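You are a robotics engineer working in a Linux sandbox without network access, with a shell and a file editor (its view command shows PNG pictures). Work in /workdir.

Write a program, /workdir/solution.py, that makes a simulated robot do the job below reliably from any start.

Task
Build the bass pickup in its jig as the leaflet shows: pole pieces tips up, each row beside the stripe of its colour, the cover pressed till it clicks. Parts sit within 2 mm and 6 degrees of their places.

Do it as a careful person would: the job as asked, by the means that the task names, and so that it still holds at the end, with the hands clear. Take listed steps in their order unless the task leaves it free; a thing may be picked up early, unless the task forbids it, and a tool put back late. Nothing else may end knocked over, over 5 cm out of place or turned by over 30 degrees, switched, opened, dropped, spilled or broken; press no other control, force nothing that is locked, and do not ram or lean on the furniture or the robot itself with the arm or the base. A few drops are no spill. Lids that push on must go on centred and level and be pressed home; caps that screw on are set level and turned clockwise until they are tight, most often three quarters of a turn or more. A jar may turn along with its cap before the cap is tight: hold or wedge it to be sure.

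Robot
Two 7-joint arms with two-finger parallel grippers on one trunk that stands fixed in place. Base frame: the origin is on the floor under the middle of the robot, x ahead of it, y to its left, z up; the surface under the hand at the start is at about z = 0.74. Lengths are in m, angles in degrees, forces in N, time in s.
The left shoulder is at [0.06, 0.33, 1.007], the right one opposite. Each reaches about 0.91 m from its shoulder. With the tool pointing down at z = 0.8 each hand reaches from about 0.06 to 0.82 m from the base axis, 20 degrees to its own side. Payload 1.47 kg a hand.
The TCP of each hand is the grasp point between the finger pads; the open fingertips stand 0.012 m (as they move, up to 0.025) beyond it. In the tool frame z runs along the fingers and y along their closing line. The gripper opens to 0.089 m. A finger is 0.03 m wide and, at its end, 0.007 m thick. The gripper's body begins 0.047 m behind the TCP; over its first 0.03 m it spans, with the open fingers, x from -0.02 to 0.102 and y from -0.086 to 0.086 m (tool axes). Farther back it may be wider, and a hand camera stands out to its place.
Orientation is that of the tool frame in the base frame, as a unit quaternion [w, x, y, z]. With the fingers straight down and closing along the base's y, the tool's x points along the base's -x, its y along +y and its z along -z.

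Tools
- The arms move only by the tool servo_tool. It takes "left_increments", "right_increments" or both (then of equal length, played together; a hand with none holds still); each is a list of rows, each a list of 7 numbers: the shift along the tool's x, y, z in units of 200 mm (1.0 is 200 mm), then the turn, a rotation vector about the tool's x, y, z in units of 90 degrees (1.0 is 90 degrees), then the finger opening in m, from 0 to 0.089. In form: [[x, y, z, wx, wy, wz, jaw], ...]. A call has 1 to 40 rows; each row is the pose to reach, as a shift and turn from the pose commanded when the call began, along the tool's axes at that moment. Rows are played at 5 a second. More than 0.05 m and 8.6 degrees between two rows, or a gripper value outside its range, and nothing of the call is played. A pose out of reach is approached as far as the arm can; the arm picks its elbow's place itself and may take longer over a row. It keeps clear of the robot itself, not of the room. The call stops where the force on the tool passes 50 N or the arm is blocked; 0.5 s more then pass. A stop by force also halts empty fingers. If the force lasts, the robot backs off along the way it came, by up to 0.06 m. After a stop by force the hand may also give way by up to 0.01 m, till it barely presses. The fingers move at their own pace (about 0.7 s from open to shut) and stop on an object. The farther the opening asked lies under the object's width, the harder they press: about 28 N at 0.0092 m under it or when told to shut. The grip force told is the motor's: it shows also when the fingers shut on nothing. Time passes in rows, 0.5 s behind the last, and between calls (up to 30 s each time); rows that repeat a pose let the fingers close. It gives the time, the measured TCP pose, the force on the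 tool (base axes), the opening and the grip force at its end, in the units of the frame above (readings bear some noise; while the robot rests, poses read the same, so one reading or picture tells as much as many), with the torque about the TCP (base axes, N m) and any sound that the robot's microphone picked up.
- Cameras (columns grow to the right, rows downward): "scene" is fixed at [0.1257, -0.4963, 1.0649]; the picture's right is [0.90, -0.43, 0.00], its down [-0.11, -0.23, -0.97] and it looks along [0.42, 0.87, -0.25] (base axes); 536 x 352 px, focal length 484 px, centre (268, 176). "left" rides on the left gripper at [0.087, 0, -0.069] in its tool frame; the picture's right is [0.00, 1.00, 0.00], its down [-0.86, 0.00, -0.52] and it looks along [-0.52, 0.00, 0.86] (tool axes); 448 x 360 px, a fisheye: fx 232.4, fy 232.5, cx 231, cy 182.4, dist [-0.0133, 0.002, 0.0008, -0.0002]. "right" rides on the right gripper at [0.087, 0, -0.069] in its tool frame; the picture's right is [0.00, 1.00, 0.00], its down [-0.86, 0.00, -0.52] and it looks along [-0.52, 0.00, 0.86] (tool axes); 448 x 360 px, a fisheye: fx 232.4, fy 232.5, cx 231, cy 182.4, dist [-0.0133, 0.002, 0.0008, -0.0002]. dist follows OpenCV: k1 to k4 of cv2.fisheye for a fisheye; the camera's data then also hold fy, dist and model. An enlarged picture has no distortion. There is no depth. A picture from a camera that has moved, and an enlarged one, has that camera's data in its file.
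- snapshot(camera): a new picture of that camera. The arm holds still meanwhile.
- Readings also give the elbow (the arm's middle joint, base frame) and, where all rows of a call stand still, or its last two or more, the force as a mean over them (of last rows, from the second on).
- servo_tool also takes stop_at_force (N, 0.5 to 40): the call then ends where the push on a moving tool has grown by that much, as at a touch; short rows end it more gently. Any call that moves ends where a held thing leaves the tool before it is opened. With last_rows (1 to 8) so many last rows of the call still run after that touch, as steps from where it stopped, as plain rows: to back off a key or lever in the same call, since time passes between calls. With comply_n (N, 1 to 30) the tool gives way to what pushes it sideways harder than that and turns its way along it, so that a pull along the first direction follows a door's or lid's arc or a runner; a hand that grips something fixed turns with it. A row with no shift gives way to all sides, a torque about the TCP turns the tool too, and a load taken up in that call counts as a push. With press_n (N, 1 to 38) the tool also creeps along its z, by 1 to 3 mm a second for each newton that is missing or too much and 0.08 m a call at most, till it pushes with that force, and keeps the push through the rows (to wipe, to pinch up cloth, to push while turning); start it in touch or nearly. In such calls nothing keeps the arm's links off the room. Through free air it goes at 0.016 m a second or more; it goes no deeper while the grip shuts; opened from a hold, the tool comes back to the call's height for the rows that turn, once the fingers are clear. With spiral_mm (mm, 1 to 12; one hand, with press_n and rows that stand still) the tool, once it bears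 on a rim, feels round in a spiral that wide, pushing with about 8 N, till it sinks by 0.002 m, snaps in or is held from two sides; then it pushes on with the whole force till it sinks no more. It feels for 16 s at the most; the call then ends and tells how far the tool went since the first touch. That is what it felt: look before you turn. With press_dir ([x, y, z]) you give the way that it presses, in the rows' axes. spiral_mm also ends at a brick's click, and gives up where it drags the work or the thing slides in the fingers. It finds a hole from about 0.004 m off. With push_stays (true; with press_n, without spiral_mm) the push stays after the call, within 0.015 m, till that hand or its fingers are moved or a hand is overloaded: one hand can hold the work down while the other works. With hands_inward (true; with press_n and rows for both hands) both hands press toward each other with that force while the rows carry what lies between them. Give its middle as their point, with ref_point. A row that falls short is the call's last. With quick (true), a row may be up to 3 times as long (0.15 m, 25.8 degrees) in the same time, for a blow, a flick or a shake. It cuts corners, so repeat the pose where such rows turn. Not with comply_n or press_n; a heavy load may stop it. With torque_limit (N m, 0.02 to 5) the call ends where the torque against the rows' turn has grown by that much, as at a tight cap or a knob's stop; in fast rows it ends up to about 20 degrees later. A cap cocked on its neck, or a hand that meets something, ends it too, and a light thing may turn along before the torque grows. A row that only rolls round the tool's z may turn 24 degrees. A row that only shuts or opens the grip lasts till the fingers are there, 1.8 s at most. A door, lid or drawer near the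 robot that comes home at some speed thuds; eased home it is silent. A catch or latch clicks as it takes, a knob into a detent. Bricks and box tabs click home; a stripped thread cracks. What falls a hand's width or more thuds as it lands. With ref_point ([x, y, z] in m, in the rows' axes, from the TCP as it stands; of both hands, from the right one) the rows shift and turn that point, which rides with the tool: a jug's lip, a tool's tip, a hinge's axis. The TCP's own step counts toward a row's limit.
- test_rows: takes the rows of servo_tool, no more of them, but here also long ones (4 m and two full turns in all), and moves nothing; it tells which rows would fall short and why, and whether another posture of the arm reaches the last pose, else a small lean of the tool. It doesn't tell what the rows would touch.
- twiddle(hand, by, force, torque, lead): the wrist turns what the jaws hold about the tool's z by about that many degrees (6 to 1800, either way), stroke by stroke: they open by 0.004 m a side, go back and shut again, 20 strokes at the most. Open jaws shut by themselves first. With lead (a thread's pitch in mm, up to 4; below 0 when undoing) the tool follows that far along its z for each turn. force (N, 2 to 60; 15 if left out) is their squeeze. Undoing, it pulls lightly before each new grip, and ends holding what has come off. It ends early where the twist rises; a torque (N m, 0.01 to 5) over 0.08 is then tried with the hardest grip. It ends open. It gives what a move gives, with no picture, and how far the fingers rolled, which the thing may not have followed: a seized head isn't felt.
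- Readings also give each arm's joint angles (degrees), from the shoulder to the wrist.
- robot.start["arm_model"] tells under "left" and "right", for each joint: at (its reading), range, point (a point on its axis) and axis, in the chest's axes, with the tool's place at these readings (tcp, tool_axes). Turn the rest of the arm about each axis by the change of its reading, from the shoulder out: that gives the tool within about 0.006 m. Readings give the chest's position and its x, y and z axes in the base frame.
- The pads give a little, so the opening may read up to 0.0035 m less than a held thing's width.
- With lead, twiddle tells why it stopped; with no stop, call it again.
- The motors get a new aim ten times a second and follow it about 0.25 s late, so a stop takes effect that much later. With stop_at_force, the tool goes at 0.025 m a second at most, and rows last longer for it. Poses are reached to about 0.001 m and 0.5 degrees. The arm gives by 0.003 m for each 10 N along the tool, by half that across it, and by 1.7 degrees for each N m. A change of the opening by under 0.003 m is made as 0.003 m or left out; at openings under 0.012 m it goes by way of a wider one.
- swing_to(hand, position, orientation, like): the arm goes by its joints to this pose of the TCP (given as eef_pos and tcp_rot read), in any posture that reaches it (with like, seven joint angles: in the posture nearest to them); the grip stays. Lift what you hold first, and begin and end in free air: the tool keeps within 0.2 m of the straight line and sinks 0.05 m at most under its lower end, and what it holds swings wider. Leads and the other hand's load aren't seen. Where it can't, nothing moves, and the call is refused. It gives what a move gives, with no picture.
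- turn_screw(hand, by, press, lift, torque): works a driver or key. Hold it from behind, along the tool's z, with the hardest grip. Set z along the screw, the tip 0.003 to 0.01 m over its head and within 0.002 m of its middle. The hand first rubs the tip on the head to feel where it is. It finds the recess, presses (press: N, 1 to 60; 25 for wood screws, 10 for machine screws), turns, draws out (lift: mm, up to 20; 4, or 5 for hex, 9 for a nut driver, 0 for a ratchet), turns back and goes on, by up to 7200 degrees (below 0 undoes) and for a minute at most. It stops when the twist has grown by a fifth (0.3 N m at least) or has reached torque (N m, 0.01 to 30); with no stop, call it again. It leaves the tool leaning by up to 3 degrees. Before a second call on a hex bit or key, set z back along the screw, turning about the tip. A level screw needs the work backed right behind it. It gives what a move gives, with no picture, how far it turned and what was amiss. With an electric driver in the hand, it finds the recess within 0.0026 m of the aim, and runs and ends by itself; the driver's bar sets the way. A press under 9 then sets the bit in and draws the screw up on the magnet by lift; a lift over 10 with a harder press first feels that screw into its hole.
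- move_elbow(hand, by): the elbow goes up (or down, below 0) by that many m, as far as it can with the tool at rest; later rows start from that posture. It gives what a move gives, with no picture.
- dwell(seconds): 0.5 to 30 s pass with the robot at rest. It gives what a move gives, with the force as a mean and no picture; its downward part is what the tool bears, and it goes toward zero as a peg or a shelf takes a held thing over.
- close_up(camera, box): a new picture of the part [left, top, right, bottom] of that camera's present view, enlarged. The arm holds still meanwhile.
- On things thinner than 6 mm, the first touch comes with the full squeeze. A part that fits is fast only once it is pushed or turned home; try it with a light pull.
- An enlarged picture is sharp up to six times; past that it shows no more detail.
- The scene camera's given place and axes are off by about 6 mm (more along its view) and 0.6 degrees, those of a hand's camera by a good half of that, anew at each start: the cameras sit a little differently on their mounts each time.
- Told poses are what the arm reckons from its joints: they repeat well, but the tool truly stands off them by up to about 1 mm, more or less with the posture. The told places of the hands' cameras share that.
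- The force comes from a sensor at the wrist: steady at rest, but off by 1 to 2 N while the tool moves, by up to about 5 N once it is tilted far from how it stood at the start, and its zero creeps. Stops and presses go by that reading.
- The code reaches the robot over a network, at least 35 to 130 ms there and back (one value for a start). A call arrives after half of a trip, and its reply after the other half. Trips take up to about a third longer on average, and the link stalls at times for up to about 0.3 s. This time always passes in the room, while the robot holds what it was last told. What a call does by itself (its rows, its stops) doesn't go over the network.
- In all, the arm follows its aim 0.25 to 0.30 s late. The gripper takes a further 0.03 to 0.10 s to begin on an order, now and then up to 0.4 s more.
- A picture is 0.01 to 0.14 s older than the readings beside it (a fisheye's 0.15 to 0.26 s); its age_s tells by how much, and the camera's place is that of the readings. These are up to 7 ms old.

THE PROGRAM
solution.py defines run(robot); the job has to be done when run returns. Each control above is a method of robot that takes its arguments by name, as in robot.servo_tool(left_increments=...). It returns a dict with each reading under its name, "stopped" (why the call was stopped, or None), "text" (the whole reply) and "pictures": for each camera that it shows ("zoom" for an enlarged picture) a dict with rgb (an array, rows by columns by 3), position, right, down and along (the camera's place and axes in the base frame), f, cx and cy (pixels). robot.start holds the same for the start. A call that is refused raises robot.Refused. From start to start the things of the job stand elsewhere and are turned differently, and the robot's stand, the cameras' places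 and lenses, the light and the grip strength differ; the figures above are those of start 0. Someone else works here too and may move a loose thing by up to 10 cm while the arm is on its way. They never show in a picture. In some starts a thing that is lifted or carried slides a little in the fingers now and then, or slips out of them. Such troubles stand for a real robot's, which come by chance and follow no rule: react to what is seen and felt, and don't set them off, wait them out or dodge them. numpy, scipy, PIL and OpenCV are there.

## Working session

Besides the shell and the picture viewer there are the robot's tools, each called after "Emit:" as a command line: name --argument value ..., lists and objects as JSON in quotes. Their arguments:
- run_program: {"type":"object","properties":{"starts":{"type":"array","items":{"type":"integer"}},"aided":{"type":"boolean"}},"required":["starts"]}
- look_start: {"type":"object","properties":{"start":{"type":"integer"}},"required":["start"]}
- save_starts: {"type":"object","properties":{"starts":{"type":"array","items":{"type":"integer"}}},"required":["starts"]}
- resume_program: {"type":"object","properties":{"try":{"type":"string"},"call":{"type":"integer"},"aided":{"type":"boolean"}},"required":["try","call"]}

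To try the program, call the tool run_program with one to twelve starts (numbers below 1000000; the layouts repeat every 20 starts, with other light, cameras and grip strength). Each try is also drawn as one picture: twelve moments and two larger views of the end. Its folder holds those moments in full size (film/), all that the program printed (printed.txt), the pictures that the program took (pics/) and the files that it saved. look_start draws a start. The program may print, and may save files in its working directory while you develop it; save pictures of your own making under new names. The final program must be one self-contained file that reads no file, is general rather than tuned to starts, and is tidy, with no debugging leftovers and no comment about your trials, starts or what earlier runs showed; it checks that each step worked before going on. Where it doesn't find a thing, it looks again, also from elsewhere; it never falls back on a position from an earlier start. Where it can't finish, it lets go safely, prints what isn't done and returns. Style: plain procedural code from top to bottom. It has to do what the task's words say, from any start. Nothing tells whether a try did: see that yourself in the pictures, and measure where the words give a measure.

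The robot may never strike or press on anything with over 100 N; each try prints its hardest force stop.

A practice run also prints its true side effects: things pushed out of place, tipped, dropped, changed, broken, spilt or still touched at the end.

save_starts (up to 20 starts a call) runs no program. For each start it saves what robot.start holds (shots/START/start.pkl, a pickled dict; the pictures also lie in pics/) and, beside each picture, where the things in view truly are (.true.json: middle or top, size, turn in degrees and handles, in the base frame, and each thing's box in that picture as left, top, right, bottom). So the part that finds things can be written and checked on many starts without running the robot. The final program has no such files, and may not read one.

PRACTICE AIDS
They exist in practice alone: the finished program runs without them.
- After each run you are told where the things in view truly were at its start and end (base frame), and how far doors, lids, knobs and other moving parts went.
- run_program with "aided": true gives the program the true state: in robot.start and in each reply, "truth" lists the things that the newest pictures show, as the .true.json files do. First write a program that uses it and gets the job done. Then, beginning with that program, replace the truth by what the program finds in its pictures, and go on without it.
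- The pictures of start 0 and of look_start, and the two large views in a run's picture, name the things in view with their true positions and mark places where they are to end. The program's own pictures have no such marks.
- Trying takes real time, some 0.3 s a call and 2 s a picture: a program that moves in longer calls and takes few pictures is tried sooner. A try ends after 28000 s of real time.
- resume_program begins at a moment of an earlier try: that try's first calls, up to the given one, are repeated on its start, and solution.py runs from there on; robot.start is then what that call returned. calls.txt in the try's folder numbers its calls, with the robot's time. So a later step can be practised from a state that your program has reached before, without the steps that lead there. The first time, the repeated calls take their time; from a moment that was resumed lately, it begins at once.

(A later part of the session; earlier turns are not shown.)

View /workdir/tmp/m.png

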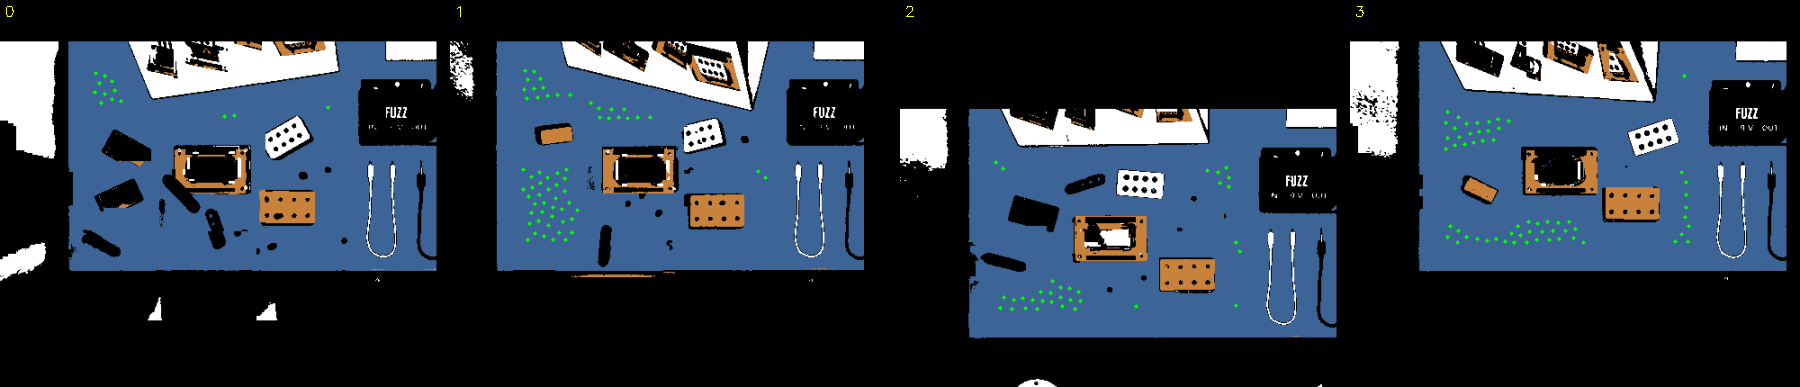

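```bash
cd /workdir && ls && wc -l src/*.py && cat src/p1.py
```

```text
build.sh
cal0.py
colstat.py
dev.py
dg.py
e1.py
ed.py
fk.py
ld.py
lf.sh
lg.sh
lib0.py
meas.py
mont.py
off.py
pics
runs
shots
show.py
solution.py
src
src_bak1
src_bak2
src_bak3
start0
t_all.py
t_coil.py
t_col.py
t_col2.py
t_cov.py
t_drift.py
t_hunt.py
t_ik.py
t_lay.py
t_pole.py
t_pole2.py
t_sur.py
t_x.py
tab.py
tmp
    3 src/d.py
   98 src/dbg.py
  762 src/p1.py
  328 src/p2.py
  388 src/p3.py
   11 src/t1.py
   29 src/t2.py
   24 src/t3.py
   14 src/t4.py
   18 src/t5.py
   10 src/t6.py
    1 src/v.py
 1686 total
"""Build the bass pickup in its jig: base plate, two coils, red poles, blue poles, cover.

Lengths are in metres and angles in degrees. A stance of a hand is
(x, y, z, yaw, pitch); a frame is a 4 x 4 matrix; a part's frame lies in the
middle of its top face, with x along its length.
"""
from itertools import product

import cv2
import numpy as np
from scipy.ndimage import gaussian_filter1d, map_coordinates
from scipy.optimize import least_squares
from scipy.spatial.transform import Rotation

# Sizes of the parts: length, width, height.
SIZE = {
    "plate": (0.094, 0.052, 0.003),
    "coil": (0.088, 0.0226, 0.014),
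    "red": (0.0095, 0.0095, 0.0175),
    "blue": (0.0095, 0.0095, 0.0175),
    "cover": (0.093, 0.0515, 0.016),
}
POLES = ("red", "blue")
HOLES = (-0.0285, -0.0095, 0.0095, 0.0285)  # along a coil
ROW = {"red": -0.0118, "blue": 0.0118}  # across the jig
CAP, BEVEL = 0.005, 0.0007  # the coloured end of a pole, and the bevel of its edges
PIN = 0.008  # the pins on the base plate
FLANGE = 0.0013  # the dark top of a coil
BOARD = 0.0124  # the jig's stripes above the table
BED = 0.007  # the jig's bed above its stripes
CORK = 0.012  # the block under the base plate
SOCKET = 0.0055  # the floor of the magnet block's holes above the table
GRIP = {"plate": 0.006, "coil": 0.0045, "red": 0.007, "blue": 0.007, "cover": 0.009}  # fingertips under the top
JIG = [  # its pieces as boxes: the middle of the top, the size, the material
    ((0, 0, -0.0004), (0.156, 0.1, 0.012), "wood"), ((0, 0, BED), (0.094, 0.035, BED), "steel"),
    *(((0, y, 0), (0.11, 0.01, 0.001), colour) for colour, y in (("red", -0.042), ("blue", 0.042))),
    *(((x, 0, BED + 0.002), (0.006, 0.04, 0.009), "steel") for x in (-0.051, 0.051)),
    *(((x, y, BED + 0.002), (0.012, 0.005, 0.009), "steel") for x in (-0.036, 0.036) for y in (-0.0295, 0.0295)),
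    *(((x, y, 0.001), (0.007, 0.007, 0.002), "steel") for x in (-0.069, 0.069) for y in (-0.039, 0.039)),
]
LEAFLET = (0.27, 22.0)  # its height, and how far it leans back

SIDE = {"left": 1, "right": -1}  # the left hand does the work: the jig is on its side, and beyond it is a wall
LEFT, UP = np.eye(3)[1:]
MAP_LOW, MAP_SHAPE, CELL = np.array([0.1, -0.5]), (430, 630), 0.002
TABLE_BLUE = np.array([80.0, 96.0, 117.0])
TINT = {"red": np.array([1.0, -1.0, 0.0]), "blue": np.array([-0.5, -0.5, 1.0])}

state = {}


class Failed(Exception):
    """A step could not be done."""


class Dropped(Exception):
    """The part is not between the fingers any more."""


# ---------------------------------------------------------------- geometry

def frame(position=(0, 0, 0), yaw=0.0, pitch=0.0):
    (cy, cp), (sy, sp) = np.cos(np.radians([yaw, pitch])), np.sin(np.radians([yaw, pitch]))
    x, y, z = position
    return np.array([[cy * cp, -sy, cy * sp, x], [sy * cp, cy, sy * sp, y], [-sp, 0, cp, z], [0, 0, 0, 1]])


def nudge(step):
    """The frame of a shift (m) and a turn (rotation vector, rad)."""
    f = np.eye(4)
    f[:3, 3], f[:3, :3] = step[:3], cv2.Rodrigues(np.array(step[3:6], float))[0]
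    return f


def apply(f, points):
    return np.asarray(points) @ f[:3, :3].T + f[:3, 3]


def between(a, b):
    """Frame b as seen from frame a."""
    return np.linalg.inv(a) @ b


def heading(f):
    return float(np.degrees(np.arctan2(f[1, 0], f[0, 0])))


def wrap(angle, period=360.0):
    return (angle + period / 2) % period - period / 2


def is_level(f):
    return f[2, 2] > 0.998


def tool_frame(stance):
    return frame(stance[:3], stance[3]) @ frame(pitch=180 + stance[4])


def fingertip(opening):
    """How far the fingertips stand beyond the TCP: the fingers swing on links."""
    return np.sqrt(0.055 ** 2 - (opening / 2 - 0.00895) ** 2) - 0.03


def gripper_boxes(opening):
    """The hand as boxes (low corner, high corner) in the tool frame; the camera's box is the last."""
    pad, tip, boxes = opening / 2, fingertip(opening), []
    for half, outer, back, front in ((0.016, pad + 0.0073, -0.03, tip), (0.009, pad + 0.015, -0.03, tip - 0.007),
                                     (0.015, pad + 0.024, -0.08, tip - 0.036),
                                     (0.015, 0.058 + 0.35 * opening, -0.09, -0.04)):
        boxes += [((-half, pad, back), (half, outer, front)), ((-half, -outer, back), (half, -pad, front))]
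    return np.array(boxes + [((-0.027, -0.052, -0.12), (0.027, 0.052, -0.046)),
                             ((-0.046, -0.054, -0.3), (0.046, 0.054, -0.12)),
                             ((-0.056, -0.025, -0.125), (-0.027, 0.025, -0.084)),
                             ((0.06, -0.016, -0.13), (0.113, 0.016, -0.066))])


def grid(half_length, half_width, spacing):
    """Points that fill a rectangle."""
    u, v = np.meshgrid(*(np.linspace(-h, h, int(2 * h / spacing) + 2) for h in (half_length, half_width)))
    return np.stack([u.ravel(), v.ravel(), np.zeros(u.size)], axis=1)


def middle_of(kind, f):
    return apply(f, [0, 0, -SIZE[kind][2] / 2])


def corners(kind):
    length, width, height = SIZE[kind]
    return np.array(list(product((-length / 2, length / 2), (-width / 2, width / 2), (-height, 0))))


# ------------------------------------------------------------------ motion

def reading(name):
    return state["reply"][f"{state['hand']}_{name}"]


def tool():
    """The measured frame of the TCP."""
    w, x, y, z = reading("tcp_rot")
    f = frame(reading("eef_pos"))
    f[:3, :3] = Rotation.from_quat([x, y, z, w]).as_matrix()
    return f


def stance_of(f, near_yaw):
    yaw = np.degrees(np.arctan2(-f[0, 1], f[1, 1]))
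    ahead = frame(yaw=yaw)[:3, 0]
    pitch = np.degrees(np.arctan2(-f[:3, 2] @ ahead, -f[2, 2]))
    return np.array([*f[:3, 3], near_yaw + wrap(yaw - near_yaw), pitch])


def bearing(point):
    d = np.asarray(point[:2]) - state["shoulder"][:2]
    return float(np.degrees(np.arctan2(d[1], d[0])))


def wrist_roll(stance):
    """How far the hand is turned against the arm; the two arms mirror each other."""
    return SIDE[state["hand"]] * (stance[3] - bearing(stance))


def yaw_of_roll(point, roll):
    return bearing(point) + SIDE[state["hand"]] * roll


def wrist_yaw(point, yaw):
    """That winding of a yaw which lies in the wrist's range at the point."""
    middle = yaw_of_roll(point, 195)
    return middle + wrap(yaw - middle)


def in_reach(stance):
    """Whether the wrist's middle is near enough to the shoulder, and its roll clear of the stop."""
    axis = tool_frame(stance)[:3, 2]
    d = stance[:3] - 0.247 * axis - state["shoulder"]
    span = np.hypot(d @ axis, np.linalg.norm(d - (d @ axis) * axis) - 0.076)
    return 0.17 < span < 0.625 and 30 < wrist_roll(stance) < 360


def arm_at(angles):
    """The tool's frame at these joint angles, the elbow's lean inward, and the arm's gap to the wall."""
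    arm, f, housings, axes = state["arm"], state["chest"], [], []
    for point, axis, turn in zip(arm["point"], arm["axis"], np.radians(angles - arm["at"])):
        step = nudge([0, 0, 0, *axis * turn])
        step[:3, 3] = point - step[:3, :3] @ point
        f = f @ step
        housings.append(apply(f, point + 0.06 * axis))
        axes.append(f[:3, :3] @ axis)
    gap = state["wall"] - max(housings[3][1] + 0.085, housings[5][1] + 0.055)
    return f @ state["flange"], np.degrees(np.arcsin(SIDE[state["hand"]] * axes[3][2])), gap


def posture(stance):
    """Joint angles for the stance, leaning away from the wall as far as needed; None if there are none."""
    goal, turn = tool_frame(stance), SIDE[state["hand"]] * bearing(stance)
    low, high = state["arm"]["range"].T + [[8], [-8]]

    def errors(angles):
        f, lean, gap = arm_at(angles)
        return np.array([*(f - goal)[:3].ravel() * 10, *0.01 * (angles - np.clip(angles, low, high)),
                         0.0002 * (lean - 15), 0.002 * max(lean - 45, 0), max(0.03 - gap, 0)])

    guess = np.array([70 - turn, 25, -70, 120, 10, 50, wrist_roll(stance) - 190])
    angles = least_squares(errors, guess, method="lm", x_scale=10, max_nfev=400).x
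    f, _, gap = arm_at(angles)
    within = abs(angles - np.clip(angles, low, high)).max() < 2
    return angles if within and abs(f - goal).max() < 0.002 and gap > 0.008 else None


def use(hand):
    """From now on the motions are this hand's."""
    arm = {name: np.array(value) for name, value in state["robot"].start["arm_model"][hand].items()}
    state.update(hand=hand, arm=arm, flange=frame(arm["tcp"]), shoulder=apply(state["chest"], arm["point"][0]))
    state["flange"][:3, :3] = arm["tool_axes"].T
    state.update(command=tool(), stance=stance_of(tool(), yaw_of_roll(tool()[:3, 3], 195)), samples=np.ones(3),
                 jaw=min(reading("opening"), 0.089))


def set_up(robot):
    state.clear()
    state.update(robot=robot, reply=robot.start, chest=frame(robot.start["chest position"]), table=0.74,
                 held=None, pad_middle=0.0, clicked=False, swaying=False, correction=np.eye(4),
                 things=[], built=[], leads=[], tried=[], leaflet=None, tall=np.zeros((0, 3)), lens=robot.start["pictures"]["left"],
                 map={name: np.zeros(MAP_SHAPE, bool) for name in ("table", "wood", "white", "beyond")})
    state["chest"][:3, :3] = np.array(robot.start["chest axes"]).T
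    use("left")
    state["wall"] = state["shoulder"][1] + 0.16  # till it is seen, it is taken to be close by
    state["mount"] = between(tool(), told_camera(state["lens"]))


def check_grip():
    if state["held"] and reading("opening") < state["jaw"] + 0.0045:
        dbg('LOST', state['held'][0], reading('opening'), tool()[:3, 3])
        state["held"] = None
        state["leads"].append(tool()[:3, 3])
        raise Dropped


def play(stances, **options):
    """One servo call through the stances. Returns whether it was stopped.

    Each move settles a little off at random, so the commanded pose is tracked
    as a running mean instead of being read from the last reply.
    """
    start, goal = state["command"], tool_frame(stances[-1])
    rows = []
    for stance in stances:
        step = between(start, tool_frame(stance))
        turn = Rotation.from_matrix(step[:3, :3]).as_rotvec(degrees=True)
        rows.append([float(v) for v in (*step[:3, 3] / 0.2, *turn / 90, state["jaw"])])
    reply = state["reply"] = state["robot"].servo_tool(**{f"{state['hand']}_increments": rows}, **options)
    now, state["stance"] = tool(), np.array(stances[-1], float)
    state["clicked"] |= any(word in str(reply.get("heard")) for word in ("snap", "click"))
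    state["swaying"] = False
    state["wall"] -= 0.008 * ("blocked" in str(reply["stopped"]))
    if options and reply["stopped"]:
        goal[2, 3] = state["stance"][2] = now[2, 3]
        state["samples"][2] = 1
    miss = now[:3, 3] - goal[:3, 3]
    twist = Rotation.from_matrix(now[:3, :3] @ goal[:3, :3].T).as_rotvec()
    if np.linalg.norm(miss) > 0.003 or np.linalg.norm(twist) > 0.03:
        goal = now
        state.update(stance=stance_of(now, stances[-1][3]), samples=np.ones(3))
    elif not options and np.linalg.norm(goal[:3, 3] - start[:3, 3]) > 0.003:
        state["samples"] = np.minimum(state["samples"] + 1, 8)
        goal[:3, 3] += miss / state["samples"]
        goal[:3, :3] = Rotation.from_rotvec(twist / state["samples"][0]).as_matrix() @ goal[:3, :3]
    state["command"] = goal
    check_grip()
    return bool(reply["stopped"])


def move(*stops, pace=0.035, settle=2, **options):
    """Go through the stops in straight lines. Returns whether the hand arrived."""
    stances, last = [], state["stance"]
    for stop in stops:
        d = np.asarray(stop, float) - last
        count = int(np.ceil(max(np.linalg.norm(d[:3]) / pace, np.hypot(d[3], d[4]) / 7.5, 1e-6)))
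        stances += [last + d * k / count for k in range(1, count + 1)]
        last = stances[-1]
    while stances:
        batch, stances = stances[:18], stances[18:]
        if play(batch + batch[-1:] * (0 if stances else settle), **options):
            return False
    return bool(np.linalg.norm(tool()[:3, 3] - last[:3]) < 0.003)


def at_height(stance, z):
    return np.array([stance[0], stance[1], z, stance[3], stance[4]])


def raised(stance, by):
    return at_height(stance, stance[2] + by)


def set_jaw(opening):
    opening = float(np.clip(opening, 0, 0.089))
    if abs(opening - state["jaw"]) > 0.001:
        state["jaw"] = opening
        play([state["stance"]] * 2)


def feel_down(z, force=4.0):
    """Sink to height z. Returns whether something was touched on the way."""
    return not move(at_height(state["stance"], z), pace=0.004, settle=1, stop_at_force=force)


def extent(f, opening, direction):
    """How far the hand at the frame, with what it holds, reaches in the direction."""
    reach = (gripper_boxes(opening) * (direction @ f[:3, :3])).max(axis=1).sum(axis=1).max() + direction @ f[:3, 3]
    if state["held"]:
        kind, grip = state["held"]
        reach = max(reach, (apply(f @ grip, corners(kind)) @ direction).max())
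    return reach


def clearance(f, opening, points):
    """The least gap between the hand at the frame and the wall or the points; below 0 where they overlap."""
    local, gap = apply(np.linalg.inv(f), points), min(state["wall"] - extent(f, opening, LEFT), 0.05)
    for low, high in gripper_boxes(opening):
        outside = np.maximum(low - local, local - high)
        outside = outside[outside.max(axis=1, initial=-1) < gap]
        gap = (np.linalg.norm(np.maximum(outside, 0), axis=1) + np.minimum(outside.max(axis=1), 0)).min(initial=gap)
    return float(gap)


def path_is_free(first, last):
    """Whether the joints can go straight between two postures, clear of the room and high over the table."""
    gaps = []
    for angles in np.linspace(first, last, 30):
        f, _, gap = arm_at(angles)
        gaps.append([gap, clearance(f, state["jaw"], state["tall"]),
                     -extent(f, state["jaw"], -UP) - state["table"] - 0.038])
    return bool((np.min(gaps, axis=0) > np.min([gaps[0], gaps[-1], [0.015] * 3], axis=0) - 0.004).all())


def swing(stance, angles):
    """Go to the stance by the joints. Returns whether the hand arrived."""
    goal = tool_frame(stance)
    x, y, z, w = Rotation.from_matrix(goal[:3, :3]).as_quat().tolist()
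    try:
        state["reply"] = state["robot"].swing_to(hand=state["hand"], position=[float(v) for v in stance[:3]],
                                                 orientation=[w, x, y, z], like=angles.tolist())
    except state["robot"].Refused:
< truncated lines 401-550 >
...eaflet"]:
        face, half = state["leaflet"]
        to_face = np.linalg.inv(face)
        seen &= entry(apply(to_face, view["camera"][:3, 3]), apply(to_face, points), -half, half) > 1
    if view["held"] and behind_held:
        kind, grip = view["held"]
        to_part = np.linalg.inv(grip)
        half = np.array(SIZE[kind]) * (0.5, 0.5, 1) + margin
        seen &= entry(apply(to_part, eye), apply(to_part, local), -half, half * (1, 1, 0) + margin) > 1
    return seen


def plan_view(view, low, high, z, cell):
    """The picture laid out on the level z: points, colours and what is in sight; index [x, y]."""
    x, y = np.meshgrid(np.arange(low[0], high[0], cell), np.arange(low[1], high[1], cell), indexing="ij")
    points = np.stack([x, y, np.full_like(x, z)], axis=-1)
    pixels = project(view, points.reshape(-1, 3)).reshape(*x.shape, 2).astype(np.float32)
    rgb = cv2.remap(cv2.GaussianBlur(view["rgb"], (0, 0), 0.7), pixels[..., 0], pixels[..., 1], cv2.INTER_LINEAR)
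    coarse = points[1::3, 1::3]
    seen = in_sight(view, coarse.reshape(-1, 3), 0.004).reshape(coarse.shape[:2]).astype(np.uint8)
    seen = cv2.erode(cv2.resize(seen, x.shape[::-1], interpolation=cv2.INTER_NEAREST), np.ones((3, 3)))
    return points, rgb, seen > 0


def colours(rgb):
    """Masks of the materials, by hue and lightness as against the table."""
    r, g, b = np.moveaxis(np.log((np.maximum(rgb, 0) + 4) / (TABLE_BLUE + 4)), -1, 0)
    warm, cool = r - g, b - g
    red = (warm > 0.7) & (cool > -0.42) & (r > 0.1)
    brass = (cool + np.interp(warm, (0.26, 0.33, 0.36, 1.36), (0.45, 0.66, 0.66, 1.46)) < 0) & (warm > 0.1) & (g > -0.45)
    wood = (warm > 0.31) & (cool < -0.35) & ~brass & ~red
    grey = (warm > 0.02) & (warm < 0.31) & (cool > -0.45) & (cool < -0.04)
    return {
        "table": (abs(warm) < 0.11) & (abs(cool) < 0.1) & (g > -0.8) & (g < 0.5),
        "wood": wood & (g > -0.1),
        "white": grey & (g > 0.4),
        "steel": (warm > 0.08) & (warm < 0.45) & (cool > -0.35) & (warm - cool > 0.15) & (g > 0.1),
        "red": red,
        "blue": (cool > 0.05) & (cool - warm > np.interp(g, (-0.2, 0.2, 0.6), (0.35, 0.17, 0.08))),
        "plate": brass,
        "cover": grey & (g > 0.1),
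        "coil": (g < 0.18) & (warm - cool > 0.17) & (r < 0.5) & ~red & ~brass & ~(wood & (warm < 0.5) & (g > -0.6)),
    }


def blobs(mask, points, cell):
    """The patches of a mask, each as its mask, middle, length, width and heading."""
    count, labels, stats, _ = cv2.connectedComponentsWithStats(mask.astype(np.uint8))
    for label in range(1, count):
        if stats[label, cv2.CC_STAT_AREA] * cell ** 2 < 2e-5:
            continue
        patch = labels == label
        middle, (length, width), angle = cv2.minAreaRect((points[patch][:, :2] * 1000).astype(np.float32))
        if length < width:
            length, width, angle = width, length, angle + 90
        yield patch, np.array(middle) / 1000, length / 1000 + cell, width / 1000 + cell, angle


# ------------------------------------------------------------ edge fitting

def ring(half_length, half_width, radius, spacing, middle=(0, 0), top=0.0, skirt=0.0, inward=False):
    """Rows of point, normal and skirt along a rounded rectangle.

    Where the side faces the camera, the edge that shows lies lower by the skirt.
    """
    a, b, rows = half_length - radius, half_width - radius, []
    for quarter, (sx, sy) in enumerate(((1, 1), (-1, 1), (-1, -1), (1, -1))):
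        count = int(np.ceil(radius * np.pi / 2 / spacing))
        for angle in (quarter + (np.arange(count) + 0.5) / max(count, 1)) * np.pi / 2:
            c, s = np.cos(angle), np.sin(angle)
            rows.append((sx * a + radius * c, sy * b + radius * s, c, s))
    for side in (-1, 1):
        rows += [(u, side * half_width, 0, side) for u in np.linspace(-a, a, int(2 * a / spacing) + 2)[1:-1]]
        rows += [(side * half_length, v, side, 0) for v in np.linspace(-b, b, int(2 * b / spacing) + 2)[1:-1]]
    sign = -1 if inward else 1
    return np.array([(u + middle[0], v + middle[1], top, sign * c, sign * s, 0, skirt) for u, v, c, s in rows])


def hole(u, v, radius, skirt):
    return ring(radius, radius, radius, 0.0014, (u, v), skirt=skirt, inward=True)


def outlines(kind, is_held=False):
    """The edges of a part in its frame, with the tint (if any) that marks their inner side."""
    if kind == "jig":
        return [(ring(0.055, 0.005, 0, 0.002, (0, side * 0.042)), TINT[colour])
                for colour, side in (("red", -1), ("blue", 1))]
    if kind == "hole":
        return [(ring(0.0052, 0.0052, 0.0052, 0.0005, skirt=FLANGE, inward=True), None)]
    a, b, height = SIZE[kind][0] / 2, SIZE[kind][1] / 2, SIZE[kind][2]
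    if kind in POLES and is_held:
        rims = [ring(a, a, a, 0.0005, top=-depth) for depth in (CAP, height - BEVEL)]
        return [(rims[0][rims[0][:, 3] < -0.5], TINT[kind]), (rims[1][rims[1][:, 3] < -0.5], None),
                (ring(a - BEVEL, a - BEVEL, a - BEVEL, 0.0005), None)]
    if kind in POLES:
        return [(ring(a, a, a, 0.0005, top=-BEVEL, skirt=CAP - BEVEL), TINT[kind])]
    if kind == "plate":
        return [(ring(a, b, 0.0045, 0.0015, top=-0.0003, skirt=height - 0.0006), np.array([0.0, 1.0, -1.0]))]
    if kind == "coil":
        rings = [ring(a, b, b, 0.002, skirt=FLANGE)] + [hole(u, 0, 0.0052, FLANGE) for u in HOLES]
        return [(np.vstack(rings + [hole(u, 0, 0.0024, FLANGE) for u in (-0.019, 0.019)]), None)]
    rings = [ring(a, b, 0.0045, 0.003, top=-0.0003, skirt=height - 0.0003)]
    return [(np.vstack(rings + [hole(u, v, 0.0054, 0) for u in HOLES for v in ROW.values()]), None)]


def edge_points(view, rows, f, is_held):
    """The visible ones of the edge rows: part-frame points, pixels, pixel normals, pixels a metre."""
    local, normals = rows[:, :3].copy(), rows[:, 3:6] @ f[:3, :3].T
    facing = ((view["camera"][:3, 3] - apply(f, local)) * normals).sum(1) > 0
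    local[:, 2] -= rows[:, 6] * facing
    points = apply(f, local)
    pixels = project(view, points)
    tangent = project(view, points + 1e-4 * np.cross(normals, f[:3, 2])) - pixels
    across = tangent[:, ::-1] * (1, -1) / np.linalg.norm(tangent, axis=1, keepdims=True)
    scale = ((project(view, points + 1e-4 * normals) - pixels) * across).sum(1) / 1e-4
    across *= np.sign(scale)[:, None]
    seen = in_sight(view, points, 0.0003 if is_held else 0.0015, not is_held)
    if is_held:  # beyond the fingers the edges are seen too flatly
        seen &= (points - view["tool"][:3, 3]) @ view["tool"][:3, 0] > -0.016
    return local[seen], pixels[seen], across[seen], abs(scale[seen])


def find_edges(view, kind, f, span, is_held=False):
    """Look up to span to both sides of each model edge for the edge in the picture."""
    found, sought = [], 0
    for rows, tint in outlines(kind, is_held):
        local, pixels, across, scale = edge_points(view, rows, f, is_held)
        if len(local) == 0:
            continue
        sought += len(local)
        half = max(span * np.median(scale), 1.5)
        steps = np.arange(-half - 3, half + 3, 0.33)
        along = across[:, ::-1] * (1, -1)
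        profile = 0
        for shift in (-1.5, 0, 1.5):
            at = pixels[:, None] + steps[None, :, None] * across[:, None] + shift * along[:, None]
            profile += np.stack([map_coordinates(view["rgb"][..., k], [at[..., 1], at[..., 0]], order=1,
                                                 mode="nearest") for k in range(3)], axis=-1) / 3
        slope = gaussian_filter1d(profile, 3, axis=1, order=1, mode="nearest") / 0.33
        strength = np.linalg.norm(slope, axis=-1) if tint is None else -slope @ tint
        peak = (strength[:, 1:-1] >= strength[:, :-2]) & (strength[:, 1:-1] > strength[:, 2:])
        merit = strength[:, 1:-1] * peak * (abs(steps[1:-1]) <= half) * (1 - 0.5 * (steps[1:-1] / half) ** 2)
        best, index = merit.argmax(1) + 1, np.arange(len(local))
        before, at_peak, after = (strength[index, best + k] for k in (-1, 0, 1))
        offset = steps[best] + 0.165 * (before - after) / np.minimum(before - 2 * at_peak + after, -1e-6)
        good = merit.max(1) > 1.5
        found.append(np.hstack([local, pixels + offset[:, None] * across, across, scale[:, None]])[good])
    return (np.vstack(found) if found else np.zeros((0, 8))), sought


def misfit(view, edges, f):
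    """How far the model's edges lie outside those found, in metres."""
    return ((project(view, apply(f, edges[:, :3])) - edges[:, 3:5]) * edges[:, 5:7]).sum(1) / edges[:, 7]


def coarse_fit(view, kind, f, reach, turn, axes=(0, 1, 5), is_held=False):
    """Try shifts along two of the part's axes and turns about one, and keep the strongest edges."""
    steps = [np.linspace(-reach, reach, 17)] * 2 + [np.radians(np.linspace(-turn, turn, 9 if turn else 1))]
    steps = np.stack(np.meshgrid(*steps, indexing="ij"), axis=-1).reshape(-1, 3)
    score = np.zeros(len(steps))
    for rows, tint in outlines(kind, is_held):
        local, pixels, across, scale = edge_points(view, rows, f, is_held)
        if len(local) == 0:
            continue
        image = cv2.GaussianBlur(view["rgb"], (0, 0), max(0.8, np.median(scale) * reach / 12))
        slope_y, slope_x = np.gradient(image, axis=(0, 1))
        rates = np.stack([project(view, apply(f @ nudge(1e-4 * np.eye(6)[k]), local)) - pixels
                          for k in axes]) / 1e-4
        at = np.rint(pixels + np.tensordot(steps, rates, 1)).astype(int)
        u, v = at[..., 0].clip(0, image.shape[1] - 1), at[..., 1].clip(0, image.shape[0] - 1)
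        slope = slope_x[v, u] * across[:, :1] + slope_y[v, u] * across[:, 1:]
        strength = np.linalg.norm(slope, axis=-1) if tint is None else np.maximum(-slope @ tint, 0)
        score += np.sqrt(strength).sum(1)
    return f @ nudge(steps[score.argmax()] @ np.eye(6)[list(axes)])


def fit(views, kind, f, rise=1e-5, lean=0.01, is_held=False, spans=(0.0012, 0.0006, 0.0004)):
    """Fit a part's frame to its edges; rise and lean tell how unsure its height and level are.

    Returns the frame and the share of the visible edges that were found in place.
    """
    doubt = np.array([0.005, 0.005, rise, *np.radians([lean, lean, 0.01 if kind in (*POLES, "hole") else 5]), 0.00015])
    step, share = np.zeros(7), 0.0
    for span in spans:
        found = [find_edges(view, kind, f @ nudge(step), span, is_held) for view in views]
        if sum(len(edges) for edges, _ in found) < 15:
            return f, 0.0

        def misfits(s):
            return np.concatenate([misfit(view, edges, f @ nudge(s)) + s[6] for view, (edges, _) in zip(views, found)])

        for _ in range(5):
            errors = misfits(step)
            rates = np.stack([misfits(step + 1e-5 * unit) - errors for unit in np.eye(7)], axis=1) / 1e-5
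            weights = 1 / (1 + (errors / (span / 3)) ** 2) ** 2 / 0.0003 ** 2
            step -= np.linalg.solve(rates.T @ (rates * weights[:, None]) + np.diag(doubt ** -2),
                                    rates.T @ (errors * weights) + step / doubt ** 2)
        near = np.maximum(0.0003, 0.8 / np.concatenate([edges[:, 7] for edges, _ in found]))
        share = (abs(misfits(step)) < near).sum() / sum(sought for _, sought in found)
    return f @ nudge(step), float(share)


# ------------------------------------------------------ the jig and the cameras

def spot_jig(view):
    """A red and a blue stripe side by side: the jig's frame has the blue one at +y."""
    z, cell = state["table"] + BOARD, 0.0015
    points, rgb, seen = plan_view(view, (0.1, -0.5), (0.95, 0.8), z, cell)
    masks = colours(rgb)
    stripes = {colour: [blob[1:] for blob in blobs(masks[colour] & seen, points, cell)
                        if 0.095 < blob[2] < 0.125 and blob[3] < 0.02] for colour in POLES}
    for red, _, _, red_angle in stripes["red"]:
        for blue, _, _, blue_angle in stripes["blue"]:
            across = np.degrees(np.arctan2(*(blue - red)[::-1]))
            if abs(np.linalg.norm(blue - red) - 0.084) < 0.007 and abs(wrap(red_angle - blue_angle, 180)) < 6 \
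                    and abs(wrap(across - 90 - red_angle, 180)) < 10:
                return frame([*(red + blue) / 2, z], across - 90 + wrap(red_angle - across + 90, 180))
    return None


def stance_facing(point, yaw, height, back, pitch=0.0):
    """A stance with the TCP that high over the point and that far from it, away from the camera."""
    position = np.asarray(point) + apply(frame(yaw=yaw), [back, 0, height])
    return np.array([*position, wrist_yaw(position, yaw), pitch])


def find_jig():
    for x, y in ((0.52, 0.22), (0.6, 0.15), (0.42, 0.15), (0.6, 0.33), (0.42, 0.33), (0.52, -0.05)):
        if travel(stance_facing((x - 0.04, y, state["table"]), 90, 0.27, -0.03)):
            jig = spot_jig(look(frame([x, y, state["table"]]), 0.19, 0.17))
            if jig is not None:
                return jig
    raise Failed("the jig was not found")


def calibrate(jig):
    """Find how the camera sits on its mount, and the jig's frame, from views of the stripes."""
    state["wall"], guesses = max(state["wall"], jig[1, 3] + 0.3), []
    for yaw, height, back, aside in ((270, 0.1, 0.04, 0), (180, 0.12, 0.05, 0), (90, 0.13, 0.02, -0.07),
                                     (90, 0.13, 0.07, 0), (90, 0.11, 0, 0.04), (90, 0.06, 0.03, 0)):
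        if not travel(stance_facing(jig[:3, 3] + (aside, 0, 0), yaw, height, back)):
            continue
        view = look(jig, 0.072, 0.062)
        guess, share = fit([view], "jig", coarse_fit(view, "jig", jig, 0.016, 4), rise=0.01, lean=1,
                           spans=(0.007, 0.005, 0.003, 0.0015, 0.0006))
        if share > 0.8:
            guesses.append((view, find_edges(view, "jig", guess, 0.0006)[0], 1 if yaw == 90 else 0.25))
    if len(guesses) < 4:
        raise Failed("the jig's stripes could not be measured")

    def placed(s):
        return jig @ nudge([*s[6:9], 0, 0, s[9]])

    def misfits(s, level):
        errors = [weight * (misfit(dict(view, camera=view["told"] @ nudge(s)), edges, placed(s)) + s[10])
                  for view, edges, weight in guesses]
        felt = [] if level is None else np.full(200, placed(s)[2, 3] - level)
        return np.concatenate(errors + [s[:3] * 0.15, s[3:6] * 0.06, felt]) * 1000

    s = least_squares(misfits, np.zeros(11), x_scale=0.001, args=(None,)).x
    level = placed(s)[2, 3] + press(placed(s) @ frame([0, 0, BED]), give=0.012)
    dbg('calib z', placed(s)[2, 3] * 1000, 'felt', level * 1000)
    s = least_squares(misfits, s, x_scale=0.001, args=(level,)).x
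    if np.median(abs(misfits(s, level))) > 0.4:
        raise Failed("the views of the jig do not agree")
    state.update(correction=nudge(s), jig=placed(s), table=level - BOARD)
    dbg('jig', state['jig'][:3, 3] * 1000, round(heading(state['jig']), 2), 'corr', s[:3] * 1000, np.degrees(s[3:6]), 'med', np.median(abs(misfits(s, level))).round(3), len(guesses))
```

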